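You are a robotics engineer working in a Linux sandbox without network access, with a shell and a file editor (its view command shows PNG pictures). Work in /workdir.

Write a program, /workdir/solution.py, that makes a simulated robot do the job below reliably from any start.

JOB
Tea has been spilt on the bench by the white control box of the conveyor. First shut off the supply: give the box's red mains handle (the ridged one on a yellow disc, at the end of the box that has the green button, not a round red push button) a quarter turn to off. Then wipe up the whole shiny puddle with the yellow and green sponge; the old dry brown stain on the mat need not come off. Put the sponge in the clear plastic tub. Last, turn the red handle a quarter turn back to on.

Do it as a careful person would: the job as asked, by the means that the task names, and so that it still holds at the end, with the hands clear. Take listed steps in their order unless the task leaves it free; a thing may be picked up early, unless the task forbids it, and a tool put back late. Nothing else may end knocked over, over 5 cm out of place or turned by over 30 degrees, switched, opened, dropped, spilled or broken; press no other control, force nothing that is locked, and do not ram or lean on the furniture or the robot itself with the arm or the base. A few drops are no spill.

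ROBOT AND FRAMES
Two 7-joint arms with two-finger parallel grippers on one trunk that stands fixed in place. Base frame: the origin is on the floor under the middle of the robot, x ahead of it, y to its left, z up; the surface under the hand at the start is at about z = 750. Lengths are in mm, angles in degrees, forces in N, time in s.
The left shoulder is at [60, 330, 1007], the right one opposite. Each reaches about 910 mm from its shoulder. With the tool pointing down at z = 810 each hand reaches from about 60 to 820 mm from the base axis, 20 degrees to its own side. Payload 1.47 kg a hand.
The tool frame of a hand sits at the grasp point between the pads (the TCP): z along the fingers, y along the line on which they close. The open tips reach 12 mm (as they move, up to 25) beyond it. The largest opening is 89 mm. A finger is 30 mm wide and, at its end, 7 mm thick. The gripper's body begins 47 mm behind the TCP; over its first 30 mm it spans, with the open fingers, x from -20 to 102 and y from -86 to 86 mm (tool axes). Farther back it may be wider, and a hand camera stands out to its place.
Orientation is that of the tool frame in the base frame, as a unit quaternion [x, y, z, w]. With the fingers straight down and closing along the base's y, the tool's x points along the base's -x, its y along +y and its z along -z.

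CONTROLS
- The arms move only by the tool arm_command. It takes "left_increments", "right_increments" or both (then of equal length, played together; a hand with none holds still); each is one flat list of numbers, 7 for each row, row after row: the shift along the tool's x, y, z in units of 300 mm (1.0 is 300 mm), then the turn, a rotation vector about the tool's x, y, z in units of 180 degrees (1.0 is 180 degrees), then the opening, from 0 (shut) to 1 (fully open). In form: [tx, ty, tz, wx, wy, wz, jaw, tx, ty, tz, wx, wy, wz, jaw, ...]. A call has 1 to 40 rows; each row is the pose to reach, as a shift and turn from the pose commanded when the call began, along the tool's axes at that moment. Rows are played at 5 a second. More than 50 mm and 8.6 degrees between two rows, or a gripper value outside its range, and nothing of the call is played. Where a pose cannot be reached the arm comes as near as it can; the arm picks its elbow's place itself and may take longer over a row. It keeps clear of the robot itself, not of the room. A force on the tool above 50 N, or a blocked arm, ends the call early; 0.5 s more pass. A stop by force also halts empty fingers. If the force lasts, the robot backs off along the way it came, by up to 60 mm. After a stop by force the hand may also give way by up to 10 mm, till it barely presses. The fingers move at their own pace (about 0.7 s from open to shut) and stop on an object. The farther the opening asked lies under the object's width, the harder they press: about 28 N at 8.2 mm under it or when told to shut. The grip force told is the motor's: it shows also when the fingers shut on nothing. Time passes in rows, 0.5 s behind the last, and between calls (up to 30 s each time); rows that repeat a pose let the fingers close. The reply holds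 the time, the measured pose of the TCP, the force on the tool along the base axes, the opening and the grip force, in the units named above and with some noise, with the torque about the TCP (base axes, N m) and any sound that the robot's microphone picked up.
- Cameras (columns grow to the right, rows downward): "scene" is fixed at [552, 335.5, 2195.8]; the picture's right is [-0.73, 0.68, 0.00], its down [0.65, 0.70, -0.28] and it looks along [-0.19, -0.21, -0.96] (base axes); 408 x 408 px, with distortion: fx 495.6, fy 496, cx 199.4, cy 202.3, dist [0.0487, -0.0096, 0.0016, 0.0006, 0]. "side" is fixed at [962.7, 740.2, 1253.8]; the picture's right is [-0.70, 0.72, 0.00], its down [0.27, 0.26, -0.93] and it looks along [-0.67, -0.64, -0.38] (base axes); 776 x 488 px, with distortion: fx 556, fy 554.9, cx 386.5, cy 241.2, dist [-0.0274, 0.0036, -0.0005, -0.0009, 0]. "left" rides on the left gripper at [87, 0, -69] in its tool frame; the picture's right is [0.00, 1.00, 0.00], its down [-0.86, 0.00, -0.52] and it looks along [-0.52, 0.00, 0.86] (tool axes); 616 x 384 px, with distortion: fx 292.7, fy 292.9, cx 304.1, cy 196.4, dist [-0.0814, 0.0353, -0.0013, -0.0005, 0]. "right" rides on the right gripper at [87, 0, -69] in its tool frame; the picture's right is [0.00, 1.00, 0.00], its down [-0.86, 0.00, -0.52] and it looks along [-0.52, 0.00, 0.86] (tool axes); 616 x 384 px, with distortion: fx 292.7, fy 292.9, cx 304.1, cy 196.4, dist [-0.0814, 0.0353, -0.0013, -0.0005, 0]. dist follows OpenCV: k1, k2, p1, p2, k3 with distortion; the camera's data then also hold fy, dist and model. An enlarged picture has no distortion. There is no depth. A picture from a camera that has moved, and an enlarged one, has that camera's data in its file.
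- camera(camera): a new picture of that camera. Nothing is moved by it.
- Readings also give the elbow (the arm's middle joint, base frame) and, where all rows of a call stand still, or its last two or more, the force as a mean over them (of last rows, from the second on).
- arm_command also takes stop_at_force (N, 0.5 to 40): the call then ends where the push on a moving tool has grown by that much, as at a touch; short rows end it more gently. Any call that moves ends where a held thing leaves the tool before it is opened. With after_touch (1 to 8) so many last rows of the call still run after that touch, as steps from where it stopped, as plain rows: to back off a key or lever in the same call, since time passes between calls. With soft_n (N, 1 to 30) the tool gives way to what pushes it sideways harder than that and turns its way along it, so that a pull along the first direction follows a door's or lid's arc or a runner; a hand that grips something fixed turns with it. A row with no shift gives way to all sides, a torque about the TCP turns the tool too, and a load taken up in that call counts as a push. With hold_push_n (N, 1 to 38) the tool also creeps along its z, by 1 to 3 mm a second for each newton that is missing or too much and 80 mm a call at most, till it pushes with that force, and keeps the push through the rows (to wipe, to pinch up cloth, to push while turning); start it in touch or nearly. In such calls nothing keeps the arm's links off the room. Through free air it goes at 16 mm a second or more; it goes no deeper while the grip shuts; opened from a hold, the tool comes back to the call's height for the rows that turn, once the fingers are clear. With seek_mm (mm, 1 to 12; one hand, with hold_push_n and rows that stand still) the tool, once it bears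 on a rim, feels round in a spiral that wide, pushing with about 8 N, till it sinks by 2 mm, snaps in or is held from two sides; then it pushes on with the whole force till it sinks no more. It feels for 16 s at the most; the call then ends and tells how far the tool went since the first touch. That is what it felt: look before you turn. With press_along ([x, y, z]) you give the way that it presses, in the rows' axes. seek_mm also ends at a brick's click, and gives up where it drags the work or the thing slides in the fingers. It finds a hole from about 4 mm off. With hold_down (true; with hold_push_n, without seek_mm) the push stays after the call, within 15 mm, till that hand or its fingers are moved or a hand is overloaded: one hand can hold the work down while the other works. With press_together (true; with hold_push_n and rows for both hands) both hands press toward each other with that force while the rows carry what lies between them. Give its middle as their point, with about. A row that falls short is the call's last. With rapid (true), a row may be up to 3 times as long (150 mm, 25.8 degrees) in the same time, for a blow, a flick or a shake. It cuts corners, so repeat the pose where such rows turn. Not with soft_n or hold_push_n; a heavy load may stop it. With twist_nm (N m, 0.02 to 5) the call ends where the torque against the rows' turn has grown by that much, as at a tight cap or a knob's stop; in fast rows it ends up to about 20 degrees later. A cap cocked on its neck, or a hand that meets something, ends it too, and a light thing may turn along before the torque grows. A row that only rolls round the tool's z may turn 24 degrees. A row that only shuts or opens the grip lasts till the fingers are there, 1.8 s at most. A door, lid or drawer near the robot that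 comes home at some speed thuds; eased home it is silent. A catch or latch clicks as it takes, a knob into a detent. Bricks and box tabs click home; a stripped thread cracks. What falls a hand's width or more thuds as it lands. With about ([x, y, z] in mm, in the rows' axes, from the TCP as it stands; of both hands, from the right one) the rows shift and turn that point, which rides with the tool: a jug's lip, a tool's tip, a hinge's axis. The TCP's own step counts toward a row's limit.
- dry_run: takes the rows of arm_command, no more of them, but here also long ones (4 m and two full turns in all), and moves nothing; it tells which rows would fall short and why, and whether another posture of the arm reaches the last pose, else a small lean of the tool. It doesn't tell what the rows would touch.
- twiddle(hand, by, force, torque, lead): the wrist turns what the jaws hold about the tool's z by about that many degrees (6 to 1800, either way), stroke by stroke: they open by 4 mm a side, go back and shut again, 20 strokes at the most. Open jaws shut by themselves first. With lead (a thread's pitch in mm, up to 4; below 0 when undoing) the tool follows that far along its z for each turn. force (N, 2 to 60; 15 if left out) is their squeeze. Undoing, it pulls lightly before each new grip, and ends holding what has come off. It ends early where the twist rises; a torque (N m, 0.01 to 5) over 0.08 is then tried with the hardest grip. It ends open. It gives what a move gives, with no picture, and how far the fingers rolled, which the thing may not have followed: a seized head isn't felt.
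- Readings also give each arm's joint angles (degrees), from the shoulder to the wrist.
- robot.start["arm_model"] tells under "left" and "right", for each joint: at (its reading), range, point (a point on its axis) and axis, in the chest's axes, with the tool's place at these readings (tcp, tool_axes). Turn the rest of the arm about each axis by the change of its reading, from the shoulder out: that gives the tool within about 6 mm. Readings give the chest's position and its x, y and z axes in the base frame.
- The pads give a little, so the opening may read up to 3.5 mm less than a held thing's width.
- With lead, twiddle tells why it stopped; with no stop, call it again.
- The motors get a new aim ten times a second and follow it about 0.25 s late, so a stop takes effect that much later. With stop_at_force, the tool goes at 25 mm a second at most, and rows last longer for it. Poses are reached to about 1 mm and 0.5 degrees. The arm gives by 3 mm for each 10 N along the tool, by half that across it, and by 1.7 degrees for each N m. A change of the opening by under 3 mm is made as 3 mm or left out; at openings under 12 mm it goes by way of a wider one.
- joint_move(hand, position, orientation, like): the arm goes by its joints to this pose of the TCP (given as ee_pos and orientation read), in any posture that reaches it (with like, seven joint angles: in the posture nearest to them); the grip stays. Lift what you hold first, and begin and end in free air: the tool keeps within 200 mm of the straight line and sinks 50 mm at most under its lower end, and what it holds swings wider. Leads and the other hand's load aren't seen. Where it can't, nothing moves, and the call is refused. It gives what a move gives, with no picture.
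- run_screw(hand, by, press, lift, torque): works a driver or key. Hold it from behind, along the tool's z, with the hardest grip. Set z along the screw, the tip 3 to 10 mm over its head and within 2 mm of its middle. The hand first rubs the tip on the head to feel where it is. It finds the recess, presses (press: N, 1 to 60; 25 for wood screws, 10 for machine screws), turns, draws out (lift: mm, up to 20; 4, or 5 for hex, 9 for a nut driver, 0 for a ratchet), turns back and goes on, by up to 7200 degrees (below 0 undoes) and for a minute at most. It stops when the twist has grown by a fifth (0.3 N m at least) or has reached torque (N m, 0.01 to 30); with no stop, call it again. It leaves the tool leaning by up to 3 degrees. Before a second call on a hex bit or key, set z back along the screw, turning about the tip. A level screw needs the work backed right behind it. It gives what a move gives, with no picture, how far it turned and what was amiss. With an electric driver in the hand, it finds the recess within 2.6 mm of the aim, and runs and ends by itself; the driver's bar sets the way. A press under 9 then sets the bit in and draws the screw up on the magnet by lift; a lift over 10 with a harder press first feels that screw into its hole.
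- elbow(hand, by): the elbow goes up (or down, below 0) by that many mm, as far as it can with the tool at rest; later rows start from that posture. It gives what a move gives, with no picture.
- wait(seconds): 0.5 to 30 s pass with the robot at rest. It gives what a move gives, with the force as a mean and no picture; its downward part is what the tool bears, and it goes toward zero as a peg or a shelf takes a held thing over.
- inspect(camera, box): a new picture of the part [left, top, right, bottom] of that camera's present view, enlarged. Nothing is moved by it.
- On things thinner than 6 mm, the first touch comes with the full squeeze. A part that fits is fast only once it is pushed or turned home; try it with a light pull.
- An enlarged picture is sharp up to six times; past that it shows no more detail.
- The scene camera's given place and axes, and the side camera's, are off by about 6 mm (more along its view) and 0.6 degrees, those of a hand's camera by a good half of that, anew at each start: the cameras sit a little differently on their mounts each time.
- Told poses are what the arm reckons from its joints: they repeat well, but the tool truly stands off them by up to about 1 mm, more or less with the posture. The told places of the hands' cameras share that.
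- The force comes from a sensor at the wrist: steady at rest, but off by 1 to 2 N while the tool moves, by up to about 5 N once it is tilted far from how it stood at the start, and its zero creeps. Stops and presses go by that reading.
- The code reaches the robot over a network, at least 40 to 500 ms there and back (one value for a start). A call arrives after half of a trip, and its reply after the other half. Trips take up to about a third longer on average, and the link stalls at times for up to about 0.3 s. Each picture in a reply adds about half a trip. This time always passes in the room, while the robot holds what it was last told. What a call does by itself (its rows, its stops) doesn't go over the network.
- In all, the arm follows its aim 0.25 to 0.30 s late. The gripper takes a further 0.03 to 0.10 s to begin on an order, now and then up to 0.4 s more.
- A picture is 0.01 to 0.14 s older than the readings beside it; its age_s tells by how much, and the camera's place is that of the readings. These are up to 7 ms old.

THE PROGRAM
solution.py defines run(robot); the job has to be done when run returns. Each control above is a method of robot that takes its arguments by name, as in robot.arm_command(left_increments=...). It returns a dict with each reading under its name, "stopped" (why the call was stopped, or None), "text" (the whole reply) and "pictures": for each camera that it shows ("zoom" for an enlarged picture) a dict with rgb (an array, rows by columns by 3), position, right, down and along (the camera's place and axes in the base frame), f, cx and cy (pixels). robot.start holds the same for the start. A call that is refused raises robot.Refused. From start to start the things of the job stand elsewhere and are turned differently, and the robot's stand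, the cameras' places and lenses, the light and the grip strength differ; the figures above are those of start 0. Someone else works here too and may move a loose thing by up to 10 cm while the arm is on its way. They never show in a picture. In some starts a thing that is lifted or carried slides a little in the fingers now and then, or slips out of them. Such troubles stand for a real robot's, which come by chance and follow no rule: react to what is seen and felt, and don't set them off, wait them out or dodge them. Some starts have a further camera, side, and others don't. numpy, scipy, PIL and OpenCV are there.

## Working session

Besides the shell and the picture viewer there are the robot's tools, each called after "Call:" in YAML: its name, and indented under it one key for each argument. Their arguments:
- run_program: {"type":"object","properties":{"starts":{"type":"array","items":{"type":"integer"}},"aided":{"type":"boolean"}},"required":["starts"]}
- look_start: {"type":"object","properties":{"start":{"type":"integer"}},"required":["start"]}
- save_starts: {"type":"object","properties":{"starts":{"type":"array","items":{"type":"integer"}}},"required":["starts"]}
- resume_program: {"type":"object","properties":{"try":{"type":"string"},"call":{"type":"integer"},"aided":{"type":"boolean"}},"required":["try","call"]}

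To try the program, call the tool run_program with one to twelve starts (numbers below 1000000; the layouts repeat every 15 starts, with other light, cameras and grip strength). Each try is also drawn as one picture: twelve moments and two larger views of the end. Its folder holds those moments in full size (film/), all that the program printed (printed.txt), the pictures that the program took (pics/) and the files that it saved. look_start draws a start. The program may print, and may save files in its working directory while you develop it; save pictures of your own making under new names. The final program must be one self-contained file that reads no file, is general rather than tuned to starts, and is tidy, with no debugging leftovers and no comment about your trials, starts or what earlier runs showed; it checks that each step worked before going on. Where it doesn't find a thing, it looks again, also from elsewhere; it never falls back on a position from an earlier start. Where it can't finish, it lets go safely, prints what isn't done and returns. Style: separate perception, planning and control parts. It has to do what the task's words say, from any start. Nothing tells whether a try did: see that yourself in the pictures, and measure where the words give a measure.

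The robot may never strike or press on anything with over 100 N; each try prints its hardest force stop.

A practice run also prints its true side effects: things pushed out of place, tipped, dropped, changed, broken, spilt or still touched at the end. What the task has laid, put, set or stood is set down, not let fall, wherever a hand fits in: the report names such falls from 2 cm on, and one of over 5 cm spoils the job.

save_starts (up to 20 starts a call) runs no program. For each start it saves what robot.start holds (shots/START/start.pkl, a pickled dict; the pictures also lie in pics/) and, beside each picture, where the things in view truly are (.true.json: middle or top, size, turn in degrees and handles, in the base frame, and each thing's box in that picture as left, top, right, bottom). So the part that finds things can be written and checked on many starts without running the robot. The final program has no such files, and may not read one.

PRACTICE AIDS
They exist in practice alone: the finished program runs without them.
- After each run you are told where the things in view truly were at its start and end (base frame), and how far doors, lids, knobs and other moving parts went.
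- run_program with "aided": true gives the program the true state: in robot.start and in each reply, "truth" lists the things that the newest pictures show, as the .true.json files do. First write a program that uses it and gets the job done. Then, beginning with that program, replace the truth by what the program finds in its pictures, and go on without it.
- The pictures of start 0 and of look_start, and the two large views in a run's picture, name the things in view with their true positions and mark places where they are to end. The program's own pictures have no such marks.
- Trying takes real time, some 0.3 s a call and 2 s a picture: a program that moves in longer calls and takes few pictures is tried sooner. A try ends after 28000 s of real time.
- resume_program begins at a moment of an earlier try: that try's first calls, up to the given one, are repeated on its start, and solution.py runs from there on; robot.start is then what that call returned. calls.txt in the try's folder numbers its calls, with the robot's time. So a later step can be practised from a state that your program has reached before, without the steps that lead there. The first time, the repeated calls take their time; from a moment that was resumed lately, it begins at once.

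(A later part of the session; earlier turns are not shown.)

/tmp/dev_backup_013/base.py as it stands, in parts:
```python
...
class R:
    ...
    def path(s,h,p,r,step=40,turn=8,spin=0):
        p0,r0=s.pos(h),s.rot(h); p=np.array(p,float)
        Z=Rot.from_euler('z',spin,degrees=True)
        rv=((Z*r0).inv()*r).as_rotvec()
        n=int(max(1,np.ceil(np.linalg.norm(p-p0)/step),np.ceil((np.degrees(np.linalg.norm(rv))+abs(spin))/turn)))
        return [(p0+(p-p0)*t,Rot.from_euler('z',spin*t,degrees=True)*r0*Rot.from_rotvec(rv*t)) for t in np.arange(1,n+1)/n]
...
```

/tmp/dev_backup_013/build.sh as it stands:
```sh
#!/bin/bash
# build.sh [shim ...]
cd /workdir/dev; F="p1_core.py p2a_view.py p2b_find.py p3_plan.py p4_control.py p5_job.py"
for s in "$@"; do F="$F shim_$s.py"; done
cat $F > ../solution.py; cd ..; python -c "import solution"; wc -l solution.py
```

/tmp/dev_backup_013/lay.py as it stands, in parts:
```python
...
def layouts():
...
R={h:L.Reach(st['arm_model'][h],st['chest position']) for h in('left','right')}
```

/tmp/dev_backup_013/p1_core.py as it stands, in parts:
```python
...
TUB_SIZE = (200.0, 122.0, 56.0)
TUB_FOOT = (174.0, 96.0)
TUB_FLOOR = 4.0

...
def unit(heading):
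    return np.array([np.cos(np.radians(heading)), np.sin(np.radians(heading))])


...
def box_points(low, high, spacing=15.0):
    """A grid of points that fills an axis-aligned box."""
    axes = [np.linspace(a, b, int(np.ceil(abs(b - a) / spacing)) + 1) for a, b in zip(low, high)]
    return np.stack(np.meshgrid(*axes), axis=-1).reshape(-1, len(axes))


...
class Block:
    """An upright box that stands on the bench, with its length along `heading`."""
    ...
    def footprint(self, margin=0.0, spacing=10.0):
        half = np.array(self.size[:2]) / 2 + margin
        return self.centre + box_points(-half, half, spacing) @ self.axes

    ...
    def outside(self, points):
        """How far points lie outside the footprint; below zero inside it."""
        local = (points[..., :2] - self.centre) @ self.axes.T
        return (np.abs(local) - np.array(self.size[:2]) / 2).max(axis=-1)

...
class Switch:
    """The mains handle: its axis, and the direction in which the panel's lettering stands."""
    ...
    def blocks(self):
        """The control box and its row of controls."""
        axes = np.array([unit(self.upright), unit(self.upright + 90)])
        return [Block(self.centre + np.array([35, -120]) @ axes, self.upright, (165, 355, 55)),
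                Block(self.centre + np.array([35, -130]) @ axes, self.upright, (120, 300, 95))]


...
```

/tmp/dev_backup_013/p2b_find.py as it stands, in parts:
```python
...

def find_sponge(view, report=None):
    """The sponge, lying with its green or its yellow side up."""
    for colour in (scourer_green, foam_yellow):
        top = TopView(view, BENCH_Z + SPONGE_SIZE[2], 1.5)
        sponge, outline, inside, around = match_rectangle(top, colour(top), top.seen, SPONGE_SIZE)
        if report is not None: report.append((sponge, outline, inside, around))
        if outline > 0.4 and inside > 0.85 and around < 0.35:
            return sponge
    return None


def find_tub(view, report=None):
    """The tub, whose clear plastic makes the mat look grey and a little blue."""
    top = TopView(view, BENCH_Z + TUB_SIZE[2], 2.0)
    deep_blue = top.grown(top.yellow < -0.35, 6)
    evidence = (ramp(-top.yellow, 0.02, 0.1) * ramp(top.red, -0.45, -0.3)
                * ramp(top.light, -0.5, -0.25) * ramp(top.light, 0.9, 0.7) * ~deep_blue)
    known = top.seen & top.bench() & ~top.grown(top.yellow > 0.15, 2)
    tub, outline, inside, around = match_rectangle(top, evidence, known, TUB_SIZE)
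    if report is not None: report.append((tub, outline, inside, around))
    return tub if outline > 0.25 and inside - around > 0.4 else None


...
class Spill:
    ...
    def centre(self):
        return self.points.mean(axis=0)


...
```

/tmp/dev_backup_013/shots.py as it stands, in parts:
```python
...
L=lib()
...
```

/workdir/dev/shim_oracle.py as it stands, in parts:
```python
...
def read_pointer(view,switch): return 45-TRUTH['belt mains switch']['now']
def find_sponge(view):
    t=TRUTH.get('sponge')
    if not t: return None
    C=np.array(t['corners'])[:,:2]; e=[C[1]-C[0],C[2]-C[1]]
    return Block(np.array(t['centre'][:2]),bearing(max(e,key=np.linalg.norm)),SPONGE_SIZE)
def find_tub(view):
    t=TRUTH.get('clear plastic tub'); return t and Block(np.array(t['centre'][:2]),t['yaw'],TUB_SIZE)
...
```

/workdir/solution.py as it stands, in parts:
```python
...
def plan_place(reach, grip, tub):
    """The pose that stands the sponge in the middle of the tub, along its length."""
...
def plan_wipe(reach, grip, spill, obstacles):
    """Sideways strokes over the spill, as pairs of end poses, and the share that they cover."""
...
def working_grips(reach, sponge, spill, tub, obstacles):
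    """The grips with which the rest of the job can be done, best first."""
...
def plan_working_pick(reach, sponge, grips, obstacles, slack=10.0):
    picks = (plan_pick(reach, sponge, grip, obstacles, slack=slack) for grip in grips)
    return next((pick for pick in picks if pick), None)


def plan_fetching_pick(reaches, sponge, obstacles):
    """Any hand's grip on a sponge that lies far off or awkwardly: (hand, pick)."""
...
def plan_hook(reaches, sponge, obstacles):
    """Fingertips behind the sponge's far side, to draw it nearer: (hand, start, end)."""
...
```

```bash
cd /workdir; cat dev/p5_job.py
```

```text
# ======================================================================================
# The job
# ======================================================================================

SURVEY_SPOTS = ((640, 200), (420, 250), (820, 230), (650, 0), (620, 450), (400, 0), (800, -50))
HANDLE_OPENING = 30.0
WIPE_PUSH = 5.0
FEW_DROPS = 25.0                # square millimetres of tea that count as none


class Job:
    """The steps of the job, with what is known of the things so far."""

    def __init__(self, robot):
        self.arms = {hand: Arm(robot, hand) for hand in ("left", "right")}
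        self.switcher, self.wiper = self.arms["right"], self.arms["left"]
        self.switch = self.sponge = self.tub = self.spill = None
        self.views = []

    # ---- moving about ------------------------------------------------------------------

    def send(self, arm, pose):
        """Take an empty hand to a pose, with the other arm out of its way."""
        for other in self.arms.values():
            if other is not arm:
                other.park()
        arm.travel(pose)

    def carry(self, arm, pose):
        arm.move(*plan_carry(arm.pose, pose, arm.grip, self.obstacles()))

    def obstacles(self):
        return self.switch.blocks() + ([self.tub] if self.tub else [])

    # ---- looking -----------------------------------------------------------------------

    def view_of(self, arm, xy, distance):
        pose = plan_view(arm.reach, at_height(xy, BENCH_Z), distance)
        if pose is None:
            return None
        self.send(arm, pose)
        arm.set_opening(FULL_OPENING)
        self.views.append(arm.look())
        return self.views[-1]

    def locate(self, arm, name, finder, last=None):
        """Find a thing from close above, led by its last place, recent views or a survey."""
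        surveys = (self.view_of(arm, np.multiply(spot, [1, arm.reach.side]), 460)
                   for spot in SURVEY_SPOTS)
        sightings = (finder(view) for view in chain(self.views[:-5:-1], surveys) if view)
        tried = []
        for guess in chain([last], sightings):
            while guess and all(np.linalg.norm(guess.centre - xy) > 30 for xy in tried):
                tried.append(guess.centre)
                view = self.view_of(arm, guess.centre, 310)
                guess = view and finder(view)
                if guess and np.linalg.norm(guess.centre - tried[-1]) < 40:
                    return guess
        raise Failed(f"the {name} was not found")

    def locate_tub(self):
        self.tub = self.locate(self.wiper, "tub", find_tub, self.tub)

    def locate_sponge(self):
        self.sponge = self.locate(self.wiper, "sponge", find_sponge, self.sponge)

    def locate_spill(self):
        spill = self.locate(self.wiper, "puddle", lambda view: find_spill(view, self.switch))
        self.spill = spill.points

    # ---- the mains handle --------------------------------------------------------------

    def handle_view(self, heading):
        arm, target = self.switcher, at_height(self.switch.centre, PANEL_Z)
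        pose = plan_view(arm.reach, target, 200, heading)
        if pose is None:
            raise Failed("the mains handle is too far off")
        self.send(arm, pose)
        return arm.look(zoom=2.2, at=target)

    def locate_handle(self):
        """Find the handle's axis from two sides, so that the camera's own offset cancels."""
        arm = self.switcher
        self.switch = self.locate(arm, "mains handle", find_switch, self.switch)
        equations, sightings = [], []
        for turn in (-45, 45):
            heading = arm.reach.outward(self.switch.centre) + turn
            centre = disc_centre(self.handle_view(heading), self.switch)
            if centre is None:
                return
            equations.append(np.column_stack([np.eye(2), unit(heading), unit(heading + 90)]))
            sightings.append(centre)
        centre = np.linalg.solve(np.vstack(equations), np.concatenate(sightings))[:2]
        self.switch = replace(self.switch, centre=centre)

    def pointer(self):
        for turn in (0, 30, -30):
            view = self.handle_view(self.switcher.reach.outward(self.switch.centre) + turn)
            pointer = read_pointer(view, self.switch)
            if pointer is not None:
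                return pointer
        raise Failed("the handle's pointer could not be read")

    def turn_handle(self, pointer, goal):
        arm = self.switcher
        start, end = plan_turn(arm.reach, self.switch, pointer, goal)
        above = start.moved(35 * UP)
        self.send(arm, above)
        arm.set_opening(HANDLE_OPENING)
        arm.move(above)
        if arm.feel(start, 5.0):
            arm.move(arm.pose.moved(3 * UP))
        if arm.pose.pos[2] < start.pos[2] + 8:
            before = arm.force
            arm.set_opening(0.0)
            if 4 < arm.width < 16:
                arm.ease(before)
                arm.twist(start.towards(end, 0.5))
                arm.ease(before)
                arm.twist(end)
        arm.set_opening(HANDLE_OPENING)
        arm.move(arm.pose.moved(40 * UP))
        arm.set_opening(FULL_OPENING)

    def set_mains(self, position):
        for attempt in range(4):
            if self.switch is None or attempt > 1:
                self.locate_handle()
            pointer, goal = self.pointer(), self.switch.upright + position
            if abs(wrap(pointer - goal)) < 7:
                return
            if attempt < 3:
                self.turn_handle(pointer, goal)
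        raise Failed("the mains handle did not turn")

    # ---- taking the sponge -------------------------------------------------------------

    def grasp(self, arm, pick, replan):
        """Close the hand on the sponge, unless a last look finds it gone; tell whether it holds."""
        self.send(arm, pick.hover)
        arm.set_opening(FULL_OPENING)
        planned, self.sponge = self.sponge, find_sponge(arm.look())
        if self.sponge is None:
            self.sponge = planned
            return False
        pick = replan() if self.sponge.agrees_with(planned, 20, 15) else None
        if pick is None or abs(pick.pose.heading - arm.pose.heading) > 25:
            return False
        arm.set_opening(pick.opening)
        arm.move(pick.pose.moved(35 * UP))
        blocked = arm.feel(pick.pose, 4.0) and arm.pose.pos[2] > pick.pose.pos[2] + 5
        between = None if blocked else find_sponge(arm.look())
        if between and between.agrees_with(self.sponge, 10, 10):
            arm.set_opening(SPONGE_GRIP)
            if arm.is_gripping:
                arm.grip = pick.grip
                return True
            arm.set_opening(pick.opening)
        arm.move(pick.hover)
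        return False

    def set_down(self, arm, pose, opening):
        """Lower the sponge until it stands, and leave it; tell whether it came down far enough."""
        start = arm.pose
        arm.feel(pose.moved(-10 * UP), 3.0)
        if arm.pose.pos[2] > pose.pos[2] + 18:
            arm.move(start)
            return False
        arm.let_go(opening)
        arm.move(arm.pose.moved(RIM_CARRY * UP))
        return True

    def fetch(self, grips):
        """Bring a sponge that lies far off or awkwardly to where it can be taken properly."""
        obstacles = self.obstacles()
        reaches = {hand: arm.reach for hand, arm in self.arms.items()}
        hand, pick = plan_fetching_pick(reaches, self.sponge, obstacles)
        if pick is None:
            return self.draw_nearer(reaches, obstacles)
        arm = self.arms[hand]
        spot = plan_handy_spot(
            arm.reach, pick.grip, self.sponge,
            lambda points: is_bare(self.views, points, self.sponge),
            lambda sponge: plan_working_pick(self.wiper.reach, sponge, grips, obstacles, 35),
            obstacles)
        if spot is None:
            raise Failed("there is no bare spot to bring the sponge to")

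        def replan():
            return plan_fetching_pick({hand: arm.reach}, self.sponge, obstacles)[1]

        if self.grasp(arm, pick, replan):
            pose = arm.grip.pose(spot.centre, spot.heading)
            self.carry(arm, pose.moved(20 * UP))
            self.sponge = spot
            if not self.set_down(arm, pose, FULL_OPENING):
                raise Failed("the sponge could not be set down")

    def draw_nearer(self, reaches, obstacles):
        hand, start, end = plan_hook(reaches, self.sponge, obstacles)
        if hand is None:
            raise Failed("the sponge is out of reach")
        arm = self.arms[hand]
        self.send(arm, start.moved(45 * UP - 25 * start.rot[:, 2]))
        arm.set_opening(HOOK_OPENING)
        arm.move(start.moved(22 * UP))
        arm.feel(start, 5.0)
        arm.feel(end.no_lower_than(arm.pose.pos[2]), 12.0)
        arm.move(arm.pose.moved(50 * UP))

    def take_sponge(self):
        arm = self.wiper
        for _ in range(8):
            self.locate_sponge()
            grips = working_grips(arm.reach, self.sponge, self.spill, self.tub, self.obstacles())
            if not grips:
                raise Failed("the puddle or the tub is out of reach")

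            def replan(slack=5.0):
                obstacles = [block for block in self.obstacles()
                             if block.outside(self.sponge.centre) > 0]
                return plan_working_pick(arm.reach, self.sponge, grips, obstacles, slack)

            pick = replan(slack=10.0)
            if pick is None:
                self.fetch(grips)
            elif self.grasp(arm, pick, replan):
                return
        raise Failed("the sponge could not be taken")

    def with_sponge(self, step, trouble):
        """Repeat a step until it reports success, taking the sponge up again when it is lost."""
        for _ in range(6):
            try:
                if self.wiper.grip is None:
                    self.take_sponge()
                if step():
                    return
            except Slipped as slip:
                print(f"{slip}; taking it again")
                self.recover()
        raise Failed(trouble)

    def recover(self):
        """Draw the hands up after a slip, and see where the tub now stands."""
        for arm in self.arms.values():
            if arm.opening == SPONGE_GRIP:
                self.sponge = replace(self.sponge, centre=arm.pose.pos[:2])
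                arm.set_opening(SPONGE_RELEASE)
                arm.move(arm.raised(arm.pose))
        self.locate_tub()

    # ---- wiping ------------------------------------------------------------------------

    def loaded_view(self, targets):
        """A picture of some points, taken past the sponge in the hand."""
        arm, camera = self.wiper, self.views[-1]

        def sees(pose, points):
            return camera.from_pose(pose, SPONGE_GRIP, arm.grip).shows(points).all()

        pose = plan_loaded_view(arm.reach, arm.grip, targets, sees, self.obstacles())
        if pose is None:
            raise Failed("there is no clear view with the sponge in the hand")
        self.carry(arm, pose)
        return arm.look()

    def wipe(self):
        """Wipe to and fro over the spill; tell whether it is all gone."""
        arm = self.wiper
        strokes, _ = plan_wipe(arm.reach, arm.grip, self.spill, self.obstacles())
        if not strokes:
            raise Failed("the puddle is out of reach")
        course = [pose for start, end in strokes for pose in (end, start, end)]
        self.carry(arm, course[0].moved(20 * UP))
        arm.rest()
        bias = arm.force[2]
        arm.feel(course[0].moved(-8 * UP), 3.0)
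        arm.rub([course[0]] + 2 * course, max(WIPE_PUSH + bias, 1.0))
        arm.move(arm.pose.moved(LOW_CARRY * UP))
        view = self.loaded_view(at_height(self.spill, BENCH_Z))
        return wet_area(view, self.spill) < FEW_DROPS

    def wipe_up(self):
        self.locate_tub()
        self.locate_spill()
        self.with_sponge(self.wipe, "the puddle is not all wiped up")
        self.spill = None

    # ---- putting the sponge away -------------------------------------------------------

    def hover_over_tub(self):
        """Hold the sponge over the tub as it stands now; give the pose in it, if there is one."""
        arm = self.wiper
        for _ in range(5):
            pose = plan_place(arm.reach, arm.grip, self.tub)
            if pose is None:
                return None
            self.carry(arm, pose.moved(RIM_CARRY * UP))
            tub = find_tub(arm.look())
            for shift in ((0, 0, 110), (0, 90, 110), (0, -90, 110), (-60, 0, 200)):
                if tub is None:
                    arm.move(arm.raised(pose.moved(RIM_CARRY * UP + shift)))
                    tub = find_tub(arm.look())
            if tub is None:
                break
            stayed, self.tub = tub.agrees_with(self.tub, 10, 5), tub
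            if stayed:
                return plan_place(arm.reach, arm.grip, tub)
        raise Failed("the tub was not found again")

    def stow(self):
        """Set the sponge down in the tub; tell whether it lies there."""
        arm = self.wiper
        pose = self.hover_over_tub()
        if pose is None:
            raise Failed("the tub is out of reach")
        arm.move(pose.moved(RIM_CARRY * UP))
        if not self.set_down(arm, pose, SPONGE_RELEASE):
            return False
        self.sponge = replace(self.sponge, centre=self.tub.centre)
        self.locate_sponge()
        self.locate_tub()
        return self.tub.outside(self.sponge.footprint()).max() < 0

    def put_away(self):
        self.with_sponge(self.stow, "the sponge is not in the tub")

    # ---- the end -----------------------------------------------------------------------

    def stand_clear(self):
        """Lay down whatever is held, and take both hands away."""
        for arm in self.arms.values():
            try:
                if arm.grip:
                    arm.feel(replace(arm.pose, pos=at_height(arm.pose.pos[:2], BENCH_Z + 25)), 3.0)
                    arm.let_go(SPONGE_RELEASE)
                elif arm.opening < HANDLE_OPENING:
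                    arm.let_go(HANDLE_OPENING)
                arm.park()
            except (Failed, arm.robot.Refused) as error:
                print(f"the {arm.hand} hand could not be parked: {error}")


def run(robot):
    job = Job(robot)
    steps = [("turn the mains off", lambda: job.set_mains(OFF)),
             ("wipe up the puddle", job.wipe_up),
             ("put the sponge in the tub", job.put_away),
             ("turn the mains back on", lambda: job.set_mains(ON))]
    try:
        while steps:
            steps[0][1]()
            print(f"done: {steps.pop(0)[0]}")
    except (Failed, robot.Refused) as error:
        print(f"{error}; not done: {', '.join(name for name, _ in steps)}")
    job.stand_clear()
```

```bash
cd /workdir; cp -r dev /tmp/dev_backup_013; cat dev/shim_log.py; cat dev/lay.py; cat dev/t_find.py; cat dev/chk.py; cat dev/lg.sh; ls runs | tail -30
```

```text
# ---------------- practice logging ----------------
import pickle, sys, inspect as _insp
TRUTH={}; LOG=[]; SHOTS=[]
def _log(*a): LOG.append(' '.join(str(x) for x in a))
def _stack(): return '>'.join(f.function for f in _insp.stack(0)[2:9][::-1] if f.function not in ('run','<lambda>','_run','<module>','_play'))
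class Spy:
    def __init__(s,r): s.r=r; s.start=r.start; s.Refused=r.Refused; s.n=0; s.note(r.start); s.t=0
    def note(s,rep):
        for t in rep.get('truth',[]):
            if 'centre' in t:
                o=TRUTH.get(t['name'])
                if o and t['name'] in('sponge','clear plastic tub') and np.linalg.norm(np.subtract(o['centre'],t['centre']))>4: _log('      truth',t['name'],t['centre'],t.get('yaw',''))
                TRUTH[t['name']]=t
    def __getattr__(s,name):
        f=getattr(s.r,name)
        def g(**kw):
            rep=f(**kw); s.n+=1
            if name=='arm_command':
                h='left' if 'left_increments' in kw else 'right'; q=Rotation.from_quat(rep[h+'_orientation']).as_matrix(); s.t=rep['time']
                _log(s.n,'t%.0f'%rep['time'],h[0],rep[h+'_ee_pos'],'h%.0f t%.0f'%(wrap(bearing(q[:,1])+90),np.degrees(np.arccos(min(1,-q[2,2])))),'F',rep[h+'_contact_force'],'Mz',rep[h+'_moment'][2],'w',rep[h+'_gripper_width'],rep[h+'_gripper_force'],'j',[int(a) for a in rep[h+'_joint angles'][4:]],_stack(),(rep['stopped'] or '')[:60],rep.get('heard',''))
            else: _log(s.n,name,_stack())
            s.note(rep); s.lastrep=rep
            return rep
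        return g
_look=Arm.look
def look(self,*a,**k):
    v=_look(self,*a,**k)
    d={k:v_ for k,v_ in v.__dict__.items() if not k.startswith('_') and k in ('rgb','origin','axes','focal','middle','distortion','free')}
    d['rgb']=cv2.imencode('.png',d['rgb'])[1]; d['free']=cv2.imencode('.png',d['free'])[1]
    SHOTS.append(dict(n=self.robot.n,tag=_stack(),hand=self.hand,view=d,truth=dict(TRUTH),pose=(self.pose.pos,self.pose.heading,self.pose.tilt),width=self.width,grip=self.grip and (self.grip.tilt,self.grip.setback,self.grip.size)))
    return v
Arm.look=look
def _wrapf(name):
    f=globals()[name]
    def g(*a,**k):
        r=f(*a,**k)
        _log('      ',name,'->',(np.round(r.centre,1),round(getattr(r,'heading',getattr(r,'upright',0)),1),getattr(r,'size','')) if hasattr(r,'centre') else (np.round(r,1) if r is not None and not isinstance(r,(bool,np.bool_)) else r))
        return r
    globals()[name]=g
for _n in ('find_switch','disc_centre','read_pointer','find_sponge','find_tub','find_spill','wet_area'): _wrapf(_n)
_run=run
def run(robot):
    try: _run(Spy(robot))
    finally:
        open('log.txt','w').write('\n'.join(LOG)); pickle.dump(SHOTS,open('shots.pkl','wb'))
from shots import *
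import json
def layouts():
    out=[]
    for i in range(15):
        T={}
        for f in glob.glob(f'/workdir/shots/{i}/pics/*.true.json'):
            for t in json.load(open(f))['things']:
                if 'centre' in t or t['name'] not in T: T[t['name']]=t
        tb=T['clear plastic tub']; tb.setdefault('centre',tb.get('top'))
        s=dict(truth=T); out.append((np.array(T['belt mains switch']['centre'][:2]),truth_block(s,'sponge'),truth_block(s,'clear plastic tub')))
    return out
st=pickle.load(open('/workdir/shots/0/start.pkl','rb'))
R={h:L.Reach(st['arm_model'][h],st['chest position']) for h in('left','right')}
from shots import *
import time,sys
what=sys.argv[1]; pat=sys.argv[2] if len(sys.argv)>2 else '*'
np.set_printoptions(precision=1,suppress=True,linewidth=170)
if what=='switch':
    E=[];miss=0;t0=time.time();n=0
    for s in shots(pat,tag=['view_of']):
        T=np.array(s['truth']['belt mains switch']['centre'][:2]); v=s['v']
        vis=v.shows(L.at_height(np.array([T+d for d in ((22,0),(-22,0),(0,22),(0,-77))]),810)).all()
        r=L.find_switch(v); n+=1
        if r is None:
            if vis: print('miss',s['id'],s['tag'][-40:])
        else:
            e=[*(r.centre-T),L.wrap(r.upright)]; 
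            if 'locate_handle' in s['tag']: E.append(e)
            if np.abs(e).max()>9: print('bad',s['id'],np.array(e))
    E=np.array(E); print('survey',E[0::2].mean(0),E[0::2].std(0),abs(E[0::2]).max(0),'close',E[1::2].mean(0),E[1::2].std(0),abs(E[1::2]).max(0),(time.time()-t0)/n)
if what=='handle':
    E=[];prev=None;C=[]
    for s in shots(pat,tag='handle_view'):
        T=np.array(s['truth']['belt mains switch']['centre'][:2]); sw=L.Switch(T+[2,-2],0)
        if 'pointer' in s['tag']:
            p=L.read_pointer(s['v'],sw)
            if p is None: print('miss',s['id']); continue
            E.append(L.wrap(p-(45-s['truth']['belt mains switch']['now'])))
        else:
            c=L.disc_centre(s['v'],sw)
            if c is None: print('miss disc',s['id']); prev=None; continue
            h=s['P'].heading; row=(np.column_stack([np.eye(2),L.unit(h),L.unit(h+90)]),c)
            if prev and prev[0]==s['run']:
                x=np.linalg.solve(np.vstack([prev[1][0],row[0]]),np.concatenate([prev[1][1],c])); C.append([*(x[:2]-T),*x[2:]]); prev=None
            else: prev=(s['run'],row)
    print('pointer',np.array(E)); print(np.array(C))
if what in('sponge','tub'):
    name={'sponge':'sponge','tub':'clear plastic tub'}[what]; f=getattr(L,'find_'+what); rows=[]; t0=time.time(); n=0
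    for s in shots(pat,tag=['view_of','grasp'] if what=='sponge' else ['view_of','hover','loaded']):
        T=truth_block(s,name); v=s['v']
        if T is None: continue
        vis=v.shows(L.at_height(T.footprint(0,5),T.top)).mean(); rep=[]; r=f(v,rep); n+=1
        for k,(b,o,i,a) in enumerate(rep):
            d=np.linalg.norm(b.centre-T.centre); rows.append((s['id'],s['tag'].split('>look')[0][-34:],k,vis,d,L.wrap(b.heading-T.heading,180),o,i,a,r is b,*(b.centre-T.centre)))
    pickle.dump(rows,open(f'/tmp/{what}.pkl','wb')); print((time.time()-t0)/n)
    good=np.array([r[2:] for r in rows if r[4]<10 and r[3]>0.8],float); bad=[r for r in rows if r[4]>=10]
    np.set_printoptions(precision=2)
    print('full views',len(good),'d',np.percentile(good[:,2],[50,95,100]),'ang',np.percentile(abs(good[:,3]),[50,95,100]),'outl',good[:,4].min(),'in',np.percentile(good[:,5],[0,5,50]),'around',np.percentile(good[:,6],[50,95,100]))
    fmt=lambda r:'%s %s k%d vis %.2f d %.1f ang %.1f outl %.2f in %.2f ar %.2f acc %s'%r[:10]
    for r in rows:
        if (r[9] and (r[4]>8 or abs(r[5])>3)) or (r[2]==0 and not r[9] and r[3]>0.4): print(fmt(r))
    print('strongest rejected wrong fits'); 
    for r in sorted([r for r in bad if not r[9] and r[6]>0.25],key=lambda r:r[8]-r[7])[:6]: print('  ',fmt(r))
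if what=='spill':
    SP={}; ims=[]
    for s in shots(pat,tag=['view_of','loaded']):
        T=np.array(s['truth']['belt mains switch']['centre'][:2]); v=s['v']; sw=L.Switch(T,0); pc=T+[-47,178]
        P=pc+L.box_points((-45,-40),(45,40),5); vis=v.shows(L.at_height(P,750)).mean(); tag=s['tag'].split('>look')[0][-34:]
        if 'loaded' in s['tag']:
            print(s['id'],'after',L.wet_area(v,SP[s['run']])); continue
        if s['hand']=='right' and len(sys.argv)<4: continue
        r=L.find_spill(v,sw); wiped='stow' in s['tag']
        if 'locate_spill' in s['tag']:
            SP[s['run']]=r.points; print(s['id'],'close',r.centre-pc,np.ptp(r.points,axis=0),'wet',L.wet_area(v,r.points))
            im=v.rgb.copy(); cv2.polylines(im,[cv2.convexHull(v.project(L.at_height(r.points,750)).astype(np.int32))],True,(255,0,255),1); ims.append((im[90:270,210:400],s['id']))
        elif (r is None and vis>0.6 and not wiped) or (r is not None and (wiped or np.linalg.norm(r.centre-pc)>(12 if vis>.95 else 45))): print('  ??',s['id'],tag,'vis %.2f'%vis,r and r.centre-pc)
    sheet(ims,9,190)
from shots import *
import sys,re
pat=sys.argv[1]; ims=[]; runs={}
for s in shots(pat): runs.setdefault(s['run'],[]).append(s)
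for r,S in runs.items():
    ls=[s for s in S if 'loaded_view' in s['tag']]; hs=[s for s in S if 'hover_over' in s['tag']]; ts=[s for s in S if 'stow' in s['tag'] and 'locate' in s['tag']]
    for g in (ls,ts):
        if g: im=g[-1]['v'].rgb; ims.append((np.clip(im*(110/np.median(im[...,1])),0,255),g[-1]['id']))
    log=open(f'/workdir/runs/{r}/log.txt').read().split('\n')
    z=lambda k:[float(re.search(r'\[.*?, .*?, (.*?)\]',l).group(1)) for l in log if re.search(k,l)]
    print(r,'pick z',z('grasp>feel +(stopped|$)'),'wipe touch',z('wipe>feel +(stopped|$)'),'down',z('set_down>feel +(stopped|$)'),'wet',[l.split()[-1] for l in log if 'wet_area' in l],'heard',re.findall('thud|knock',' '.join(log)))
sheet(ims,6,320)
#!/bin/bash
# lg.sh run from to
grep -v ' camera \| inspect ' runs/$1/log.txt | sed 's/>move//; s/set_mains>//; s/wipe_up>//; s/with_sponge>//; s/>send>travel/>trav/; s/stopped in row.*/STOP/; s/take_sponge>//; s/set_opening>rest/open/; s/ Mz [-0-9.]*//; s/array//; s/(90.0, 60.0, 32.0)//; s/(200.0, 122.0, 56.0)//' | cut -c1-140 | sed -n "${2:-1},${3:-1000}p"
010_start2
010_start3
010_start5
010_start8
010_start9
011_start12
012_start20
012_start21
012_start22
012_start23
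012_start24
012_start25
012_start26
012_start27
012_start28
012_start29
012_start30
012_start31
013_start10011
013_start1002
013_start11012
013_start12013
013_start2003
013_start3004
013_start4005
013_start5006
013_start6007
013_start7008
013_start8009
013_start9010
```

```bash
cd /workdir/dev; python - <<'E'
import re
def sub(f,a,b,n=1):
    s=open(f).read(); assert s.count(a)>=1,(f,a); open(f,'w').write(s.replace(a,b) if n==0 else s.replace(a,b,n))
sub('p1_core.py','TUB_FOOT = (174.0, 96.0)\n','')
sub('p2b_find.py','def find_sponge(view, report=None):','def find_sponge(view):')
sub('p2b_find.py','def find_tub(view, report=None):','def find_tub(view):')
sub('p2b_find.py','        if report is not None: report.append((sponge, outline, inside, around))\n','')
sub('p2b_find.py','    if report is not None: report.append((tub, outline, inside, around))\n','')
E
cd ..; bash dev/build.sh; cp solution.py /tmp/solution_clean_013.py
cat > dev/t_moved.py <<'E'
from lay import *
from multiprocessing import Pool
from dataclasses import replace
def spill_of(sw):
    P=L.box_points((-48,-42),(48,42),3); return sw+[-47,178]+P[(P[:,0]/48)**2+(P[:,1]/42)**2<=1]
def unknown(sw):
    return [L.Block(sw+[330,267],0,(220,165,19)),L.Block(sw+[317,-40],0,(305,220,45))]
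def case(a):
    i,what,k=a; sw,sp,tub=LAY[i]; rng=np.random.default_rng(1000*i+k); S=L.Switch(sw,0); spill=spill_of(sw)
    for _ in range(50):
        d=rng.uniform(50,100)*L.unit(rng.uniform(0,360)); t=rng.uniform(-20,20)
        s2,t2=(replace(sp,centre=sp.centre+d,heading=sp.heading+t),tub) if what=='sponge' else (sp,replace(tub,centre=tub.centre+d,heading=tub.heading+t))
        m,o=(s2,t2) if what=='sponge' else (t2,s2)
        if min(b.outside(m.footprint()).min() for b in S.blocks()+unknown(sw)+[o])>8 and m.outside(spill).min()>5 and m.footprint()[:,0].min()>sw[0]-160: break
    obs=S.blocks()+[t2]
    grips=L.working_grips(R['left'],s2,spill,t2,obs)
    if not grips: return i,what,'NOGRIP',t2.centre
    share=L.plan_wipe(R['left'],grips[0],spill,obs)[1]
    tag='' if share==1 else 'share%.2f '%share
    if what=='tub':
        g0=L.working_grips(R['left'],sp,spill,tub,S.blocks()+[tub])[0]
        if not L.plan_place(R['left'],g0,t2): tag+='regrasp '
    if L.plan_working_pick(R['left'],s2,grips,obs): return i,what,tag+'direct',None
    if L.plan_fetching_pick(R,s2,obs)[1]: return i,what,tag+'fetch',None
    if L.plan_hook(R,s2,obs)[0]: return i,what,tag+'hook',s2.centre
    return i,what,tag+'NONE',s2.centre
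LAY=layouts()
if __name__=='__main__':
    from collections import Counter
    with Pool(8) as p: res=p.map(case,[(i,w,k) for i in range(15) for w in('sponge','tub') for k in range(10)])
    for i in range(15):
        sw,sp,tub=LAY[i]
        print(i,sw.round(),sp.centre.round(),round(sp.heading),tub.centre.round(),round(tub.heading),*[dict(Counter(r[2] for r in res if r[0]==i and r[1]==w)) for w in('sponge','tub')])
E
cd dev; nproc; time python t_moved.py
```

```text
1293 solution.py
2
0 [ 420. -255.] [649. 288.] -141 [357. 357.] -93 {'direct': 10} {'direct': 10}
1 [ 720. -205.] [640. 107.] -123 [719. 351.] 8 {'direct': 9, 'fetch': 1} {'direct': 10}
2 [ 620. -155.] [674. 129.] -110 [623. 403.] -9 {'direct': 9, 'fetch': 1} {'direct': 10}
3 [ 720. -205.] [803.  88.] 145 [728. 373.] 0 {'direct': 6, 'fetch': 4} {'direct': 10}
4 [ 670. -155.] [796.   7.] 124 [658. 210.] -24 {'fetch': 5, 'direct': 5} {'direct': 8, 'share0.83 direct': 1, 'share0.86 direct': 1}
5 [ 670. -205.] [763. -30.] -130 [669. 227.] 169 {'fetch': 8, 'direct': 2} {'fetch': 10}
6 [ 670. -255.] [813.  64.] -119 [622. 243.] 159 {'fetch': 6, 'direct': 2, 'hook': 2} {'fetch': 10}
7 [ 720. -205.] [821. -29.] -121 [645. 207.] 131 {'NONE': 1, 'fetch': 9} {'fetch': 10}
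8 [ 670. -205.] [685.  98.] 145 [615. 329.] 17 {'direct': 10} {'direct': 10}
9 [ 670. -205.] [632. 107.] 170 [672. 308.] 101 {'NONE': 1, 'direct': 8, 'fetch': 1} {'direct': 10}
10 [ 670. -255.] [817. -66.] 129 [615. 213.] -44 {'direct': 8, 'fetch': 2} {'fetch': 10}
11 [ 670. -205.] [663. 135.] -174 [591. 394.] 103 {'direct': 10} {'direct': 10}
12 [ 670. -205.] [927. 257.] -131 [606. 219.] -96 {'fetch': 6, 'NONE': 2, 'direct': 2} {'fetch': 10}
13 [ 670. -155.] [763.   9.] 132 [645. 199.] 110 {'share0.96 direct': 5, 'share0.96 fetch': 5} {'direct': 9, 'share0.94 direct': 1}
14 [ 670. -255.] [795.  28.] 115 [625. 204.] -32 {'direct': 8, 'fetch': 2} {'direct': 10}
real	0m34.885s
user	1m8.010s
sys	0m0.138s
```

```bash
cd /workdir/dev; cat > /tmp/t2.py <<'E'
import sys; sys.path.insert(0,'/workdir/dev')
from t_moved import *
for i in (6,7,9,12):
    for k in range(10):
        r=case((i,'sponge',k))
        if r[3] is not None: print(r, LAY[i][0].round(), LAY[i][2].outside(r[3]).round(), L.Switch(LAY[i][0],0).blocks()[0].outside(r[3]).round())
E
python /tmp/t2.py
```

```text
(6, 'sponge', 'hook', array([843.20133451, 134.25611426])) [ 670. -255.] 145.0 332.0
(6, 'sponge', 'hook', array([856.47400308, 125.49213398])) [ 670. -255.] 161.0 323.0
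(7, 'sponge', 'NONE', array([855.4101667 , -93.99325013])) [ 720. -205.] 265.0 54.0
(9, 'sponge', 'NONE', array([672.28000965, 154.26395957])) [ 670. -205.] 51.0 302.0
(12, 'sponge', 'NONE', array([977.771568  , 208.76494304])) [ 670. -205.] 310.0 356.0
(12, 'sponge', 'NONE', array([1013.61734932,  299.7053897 ])) [ 670. -205.] 336.0 447.0
```

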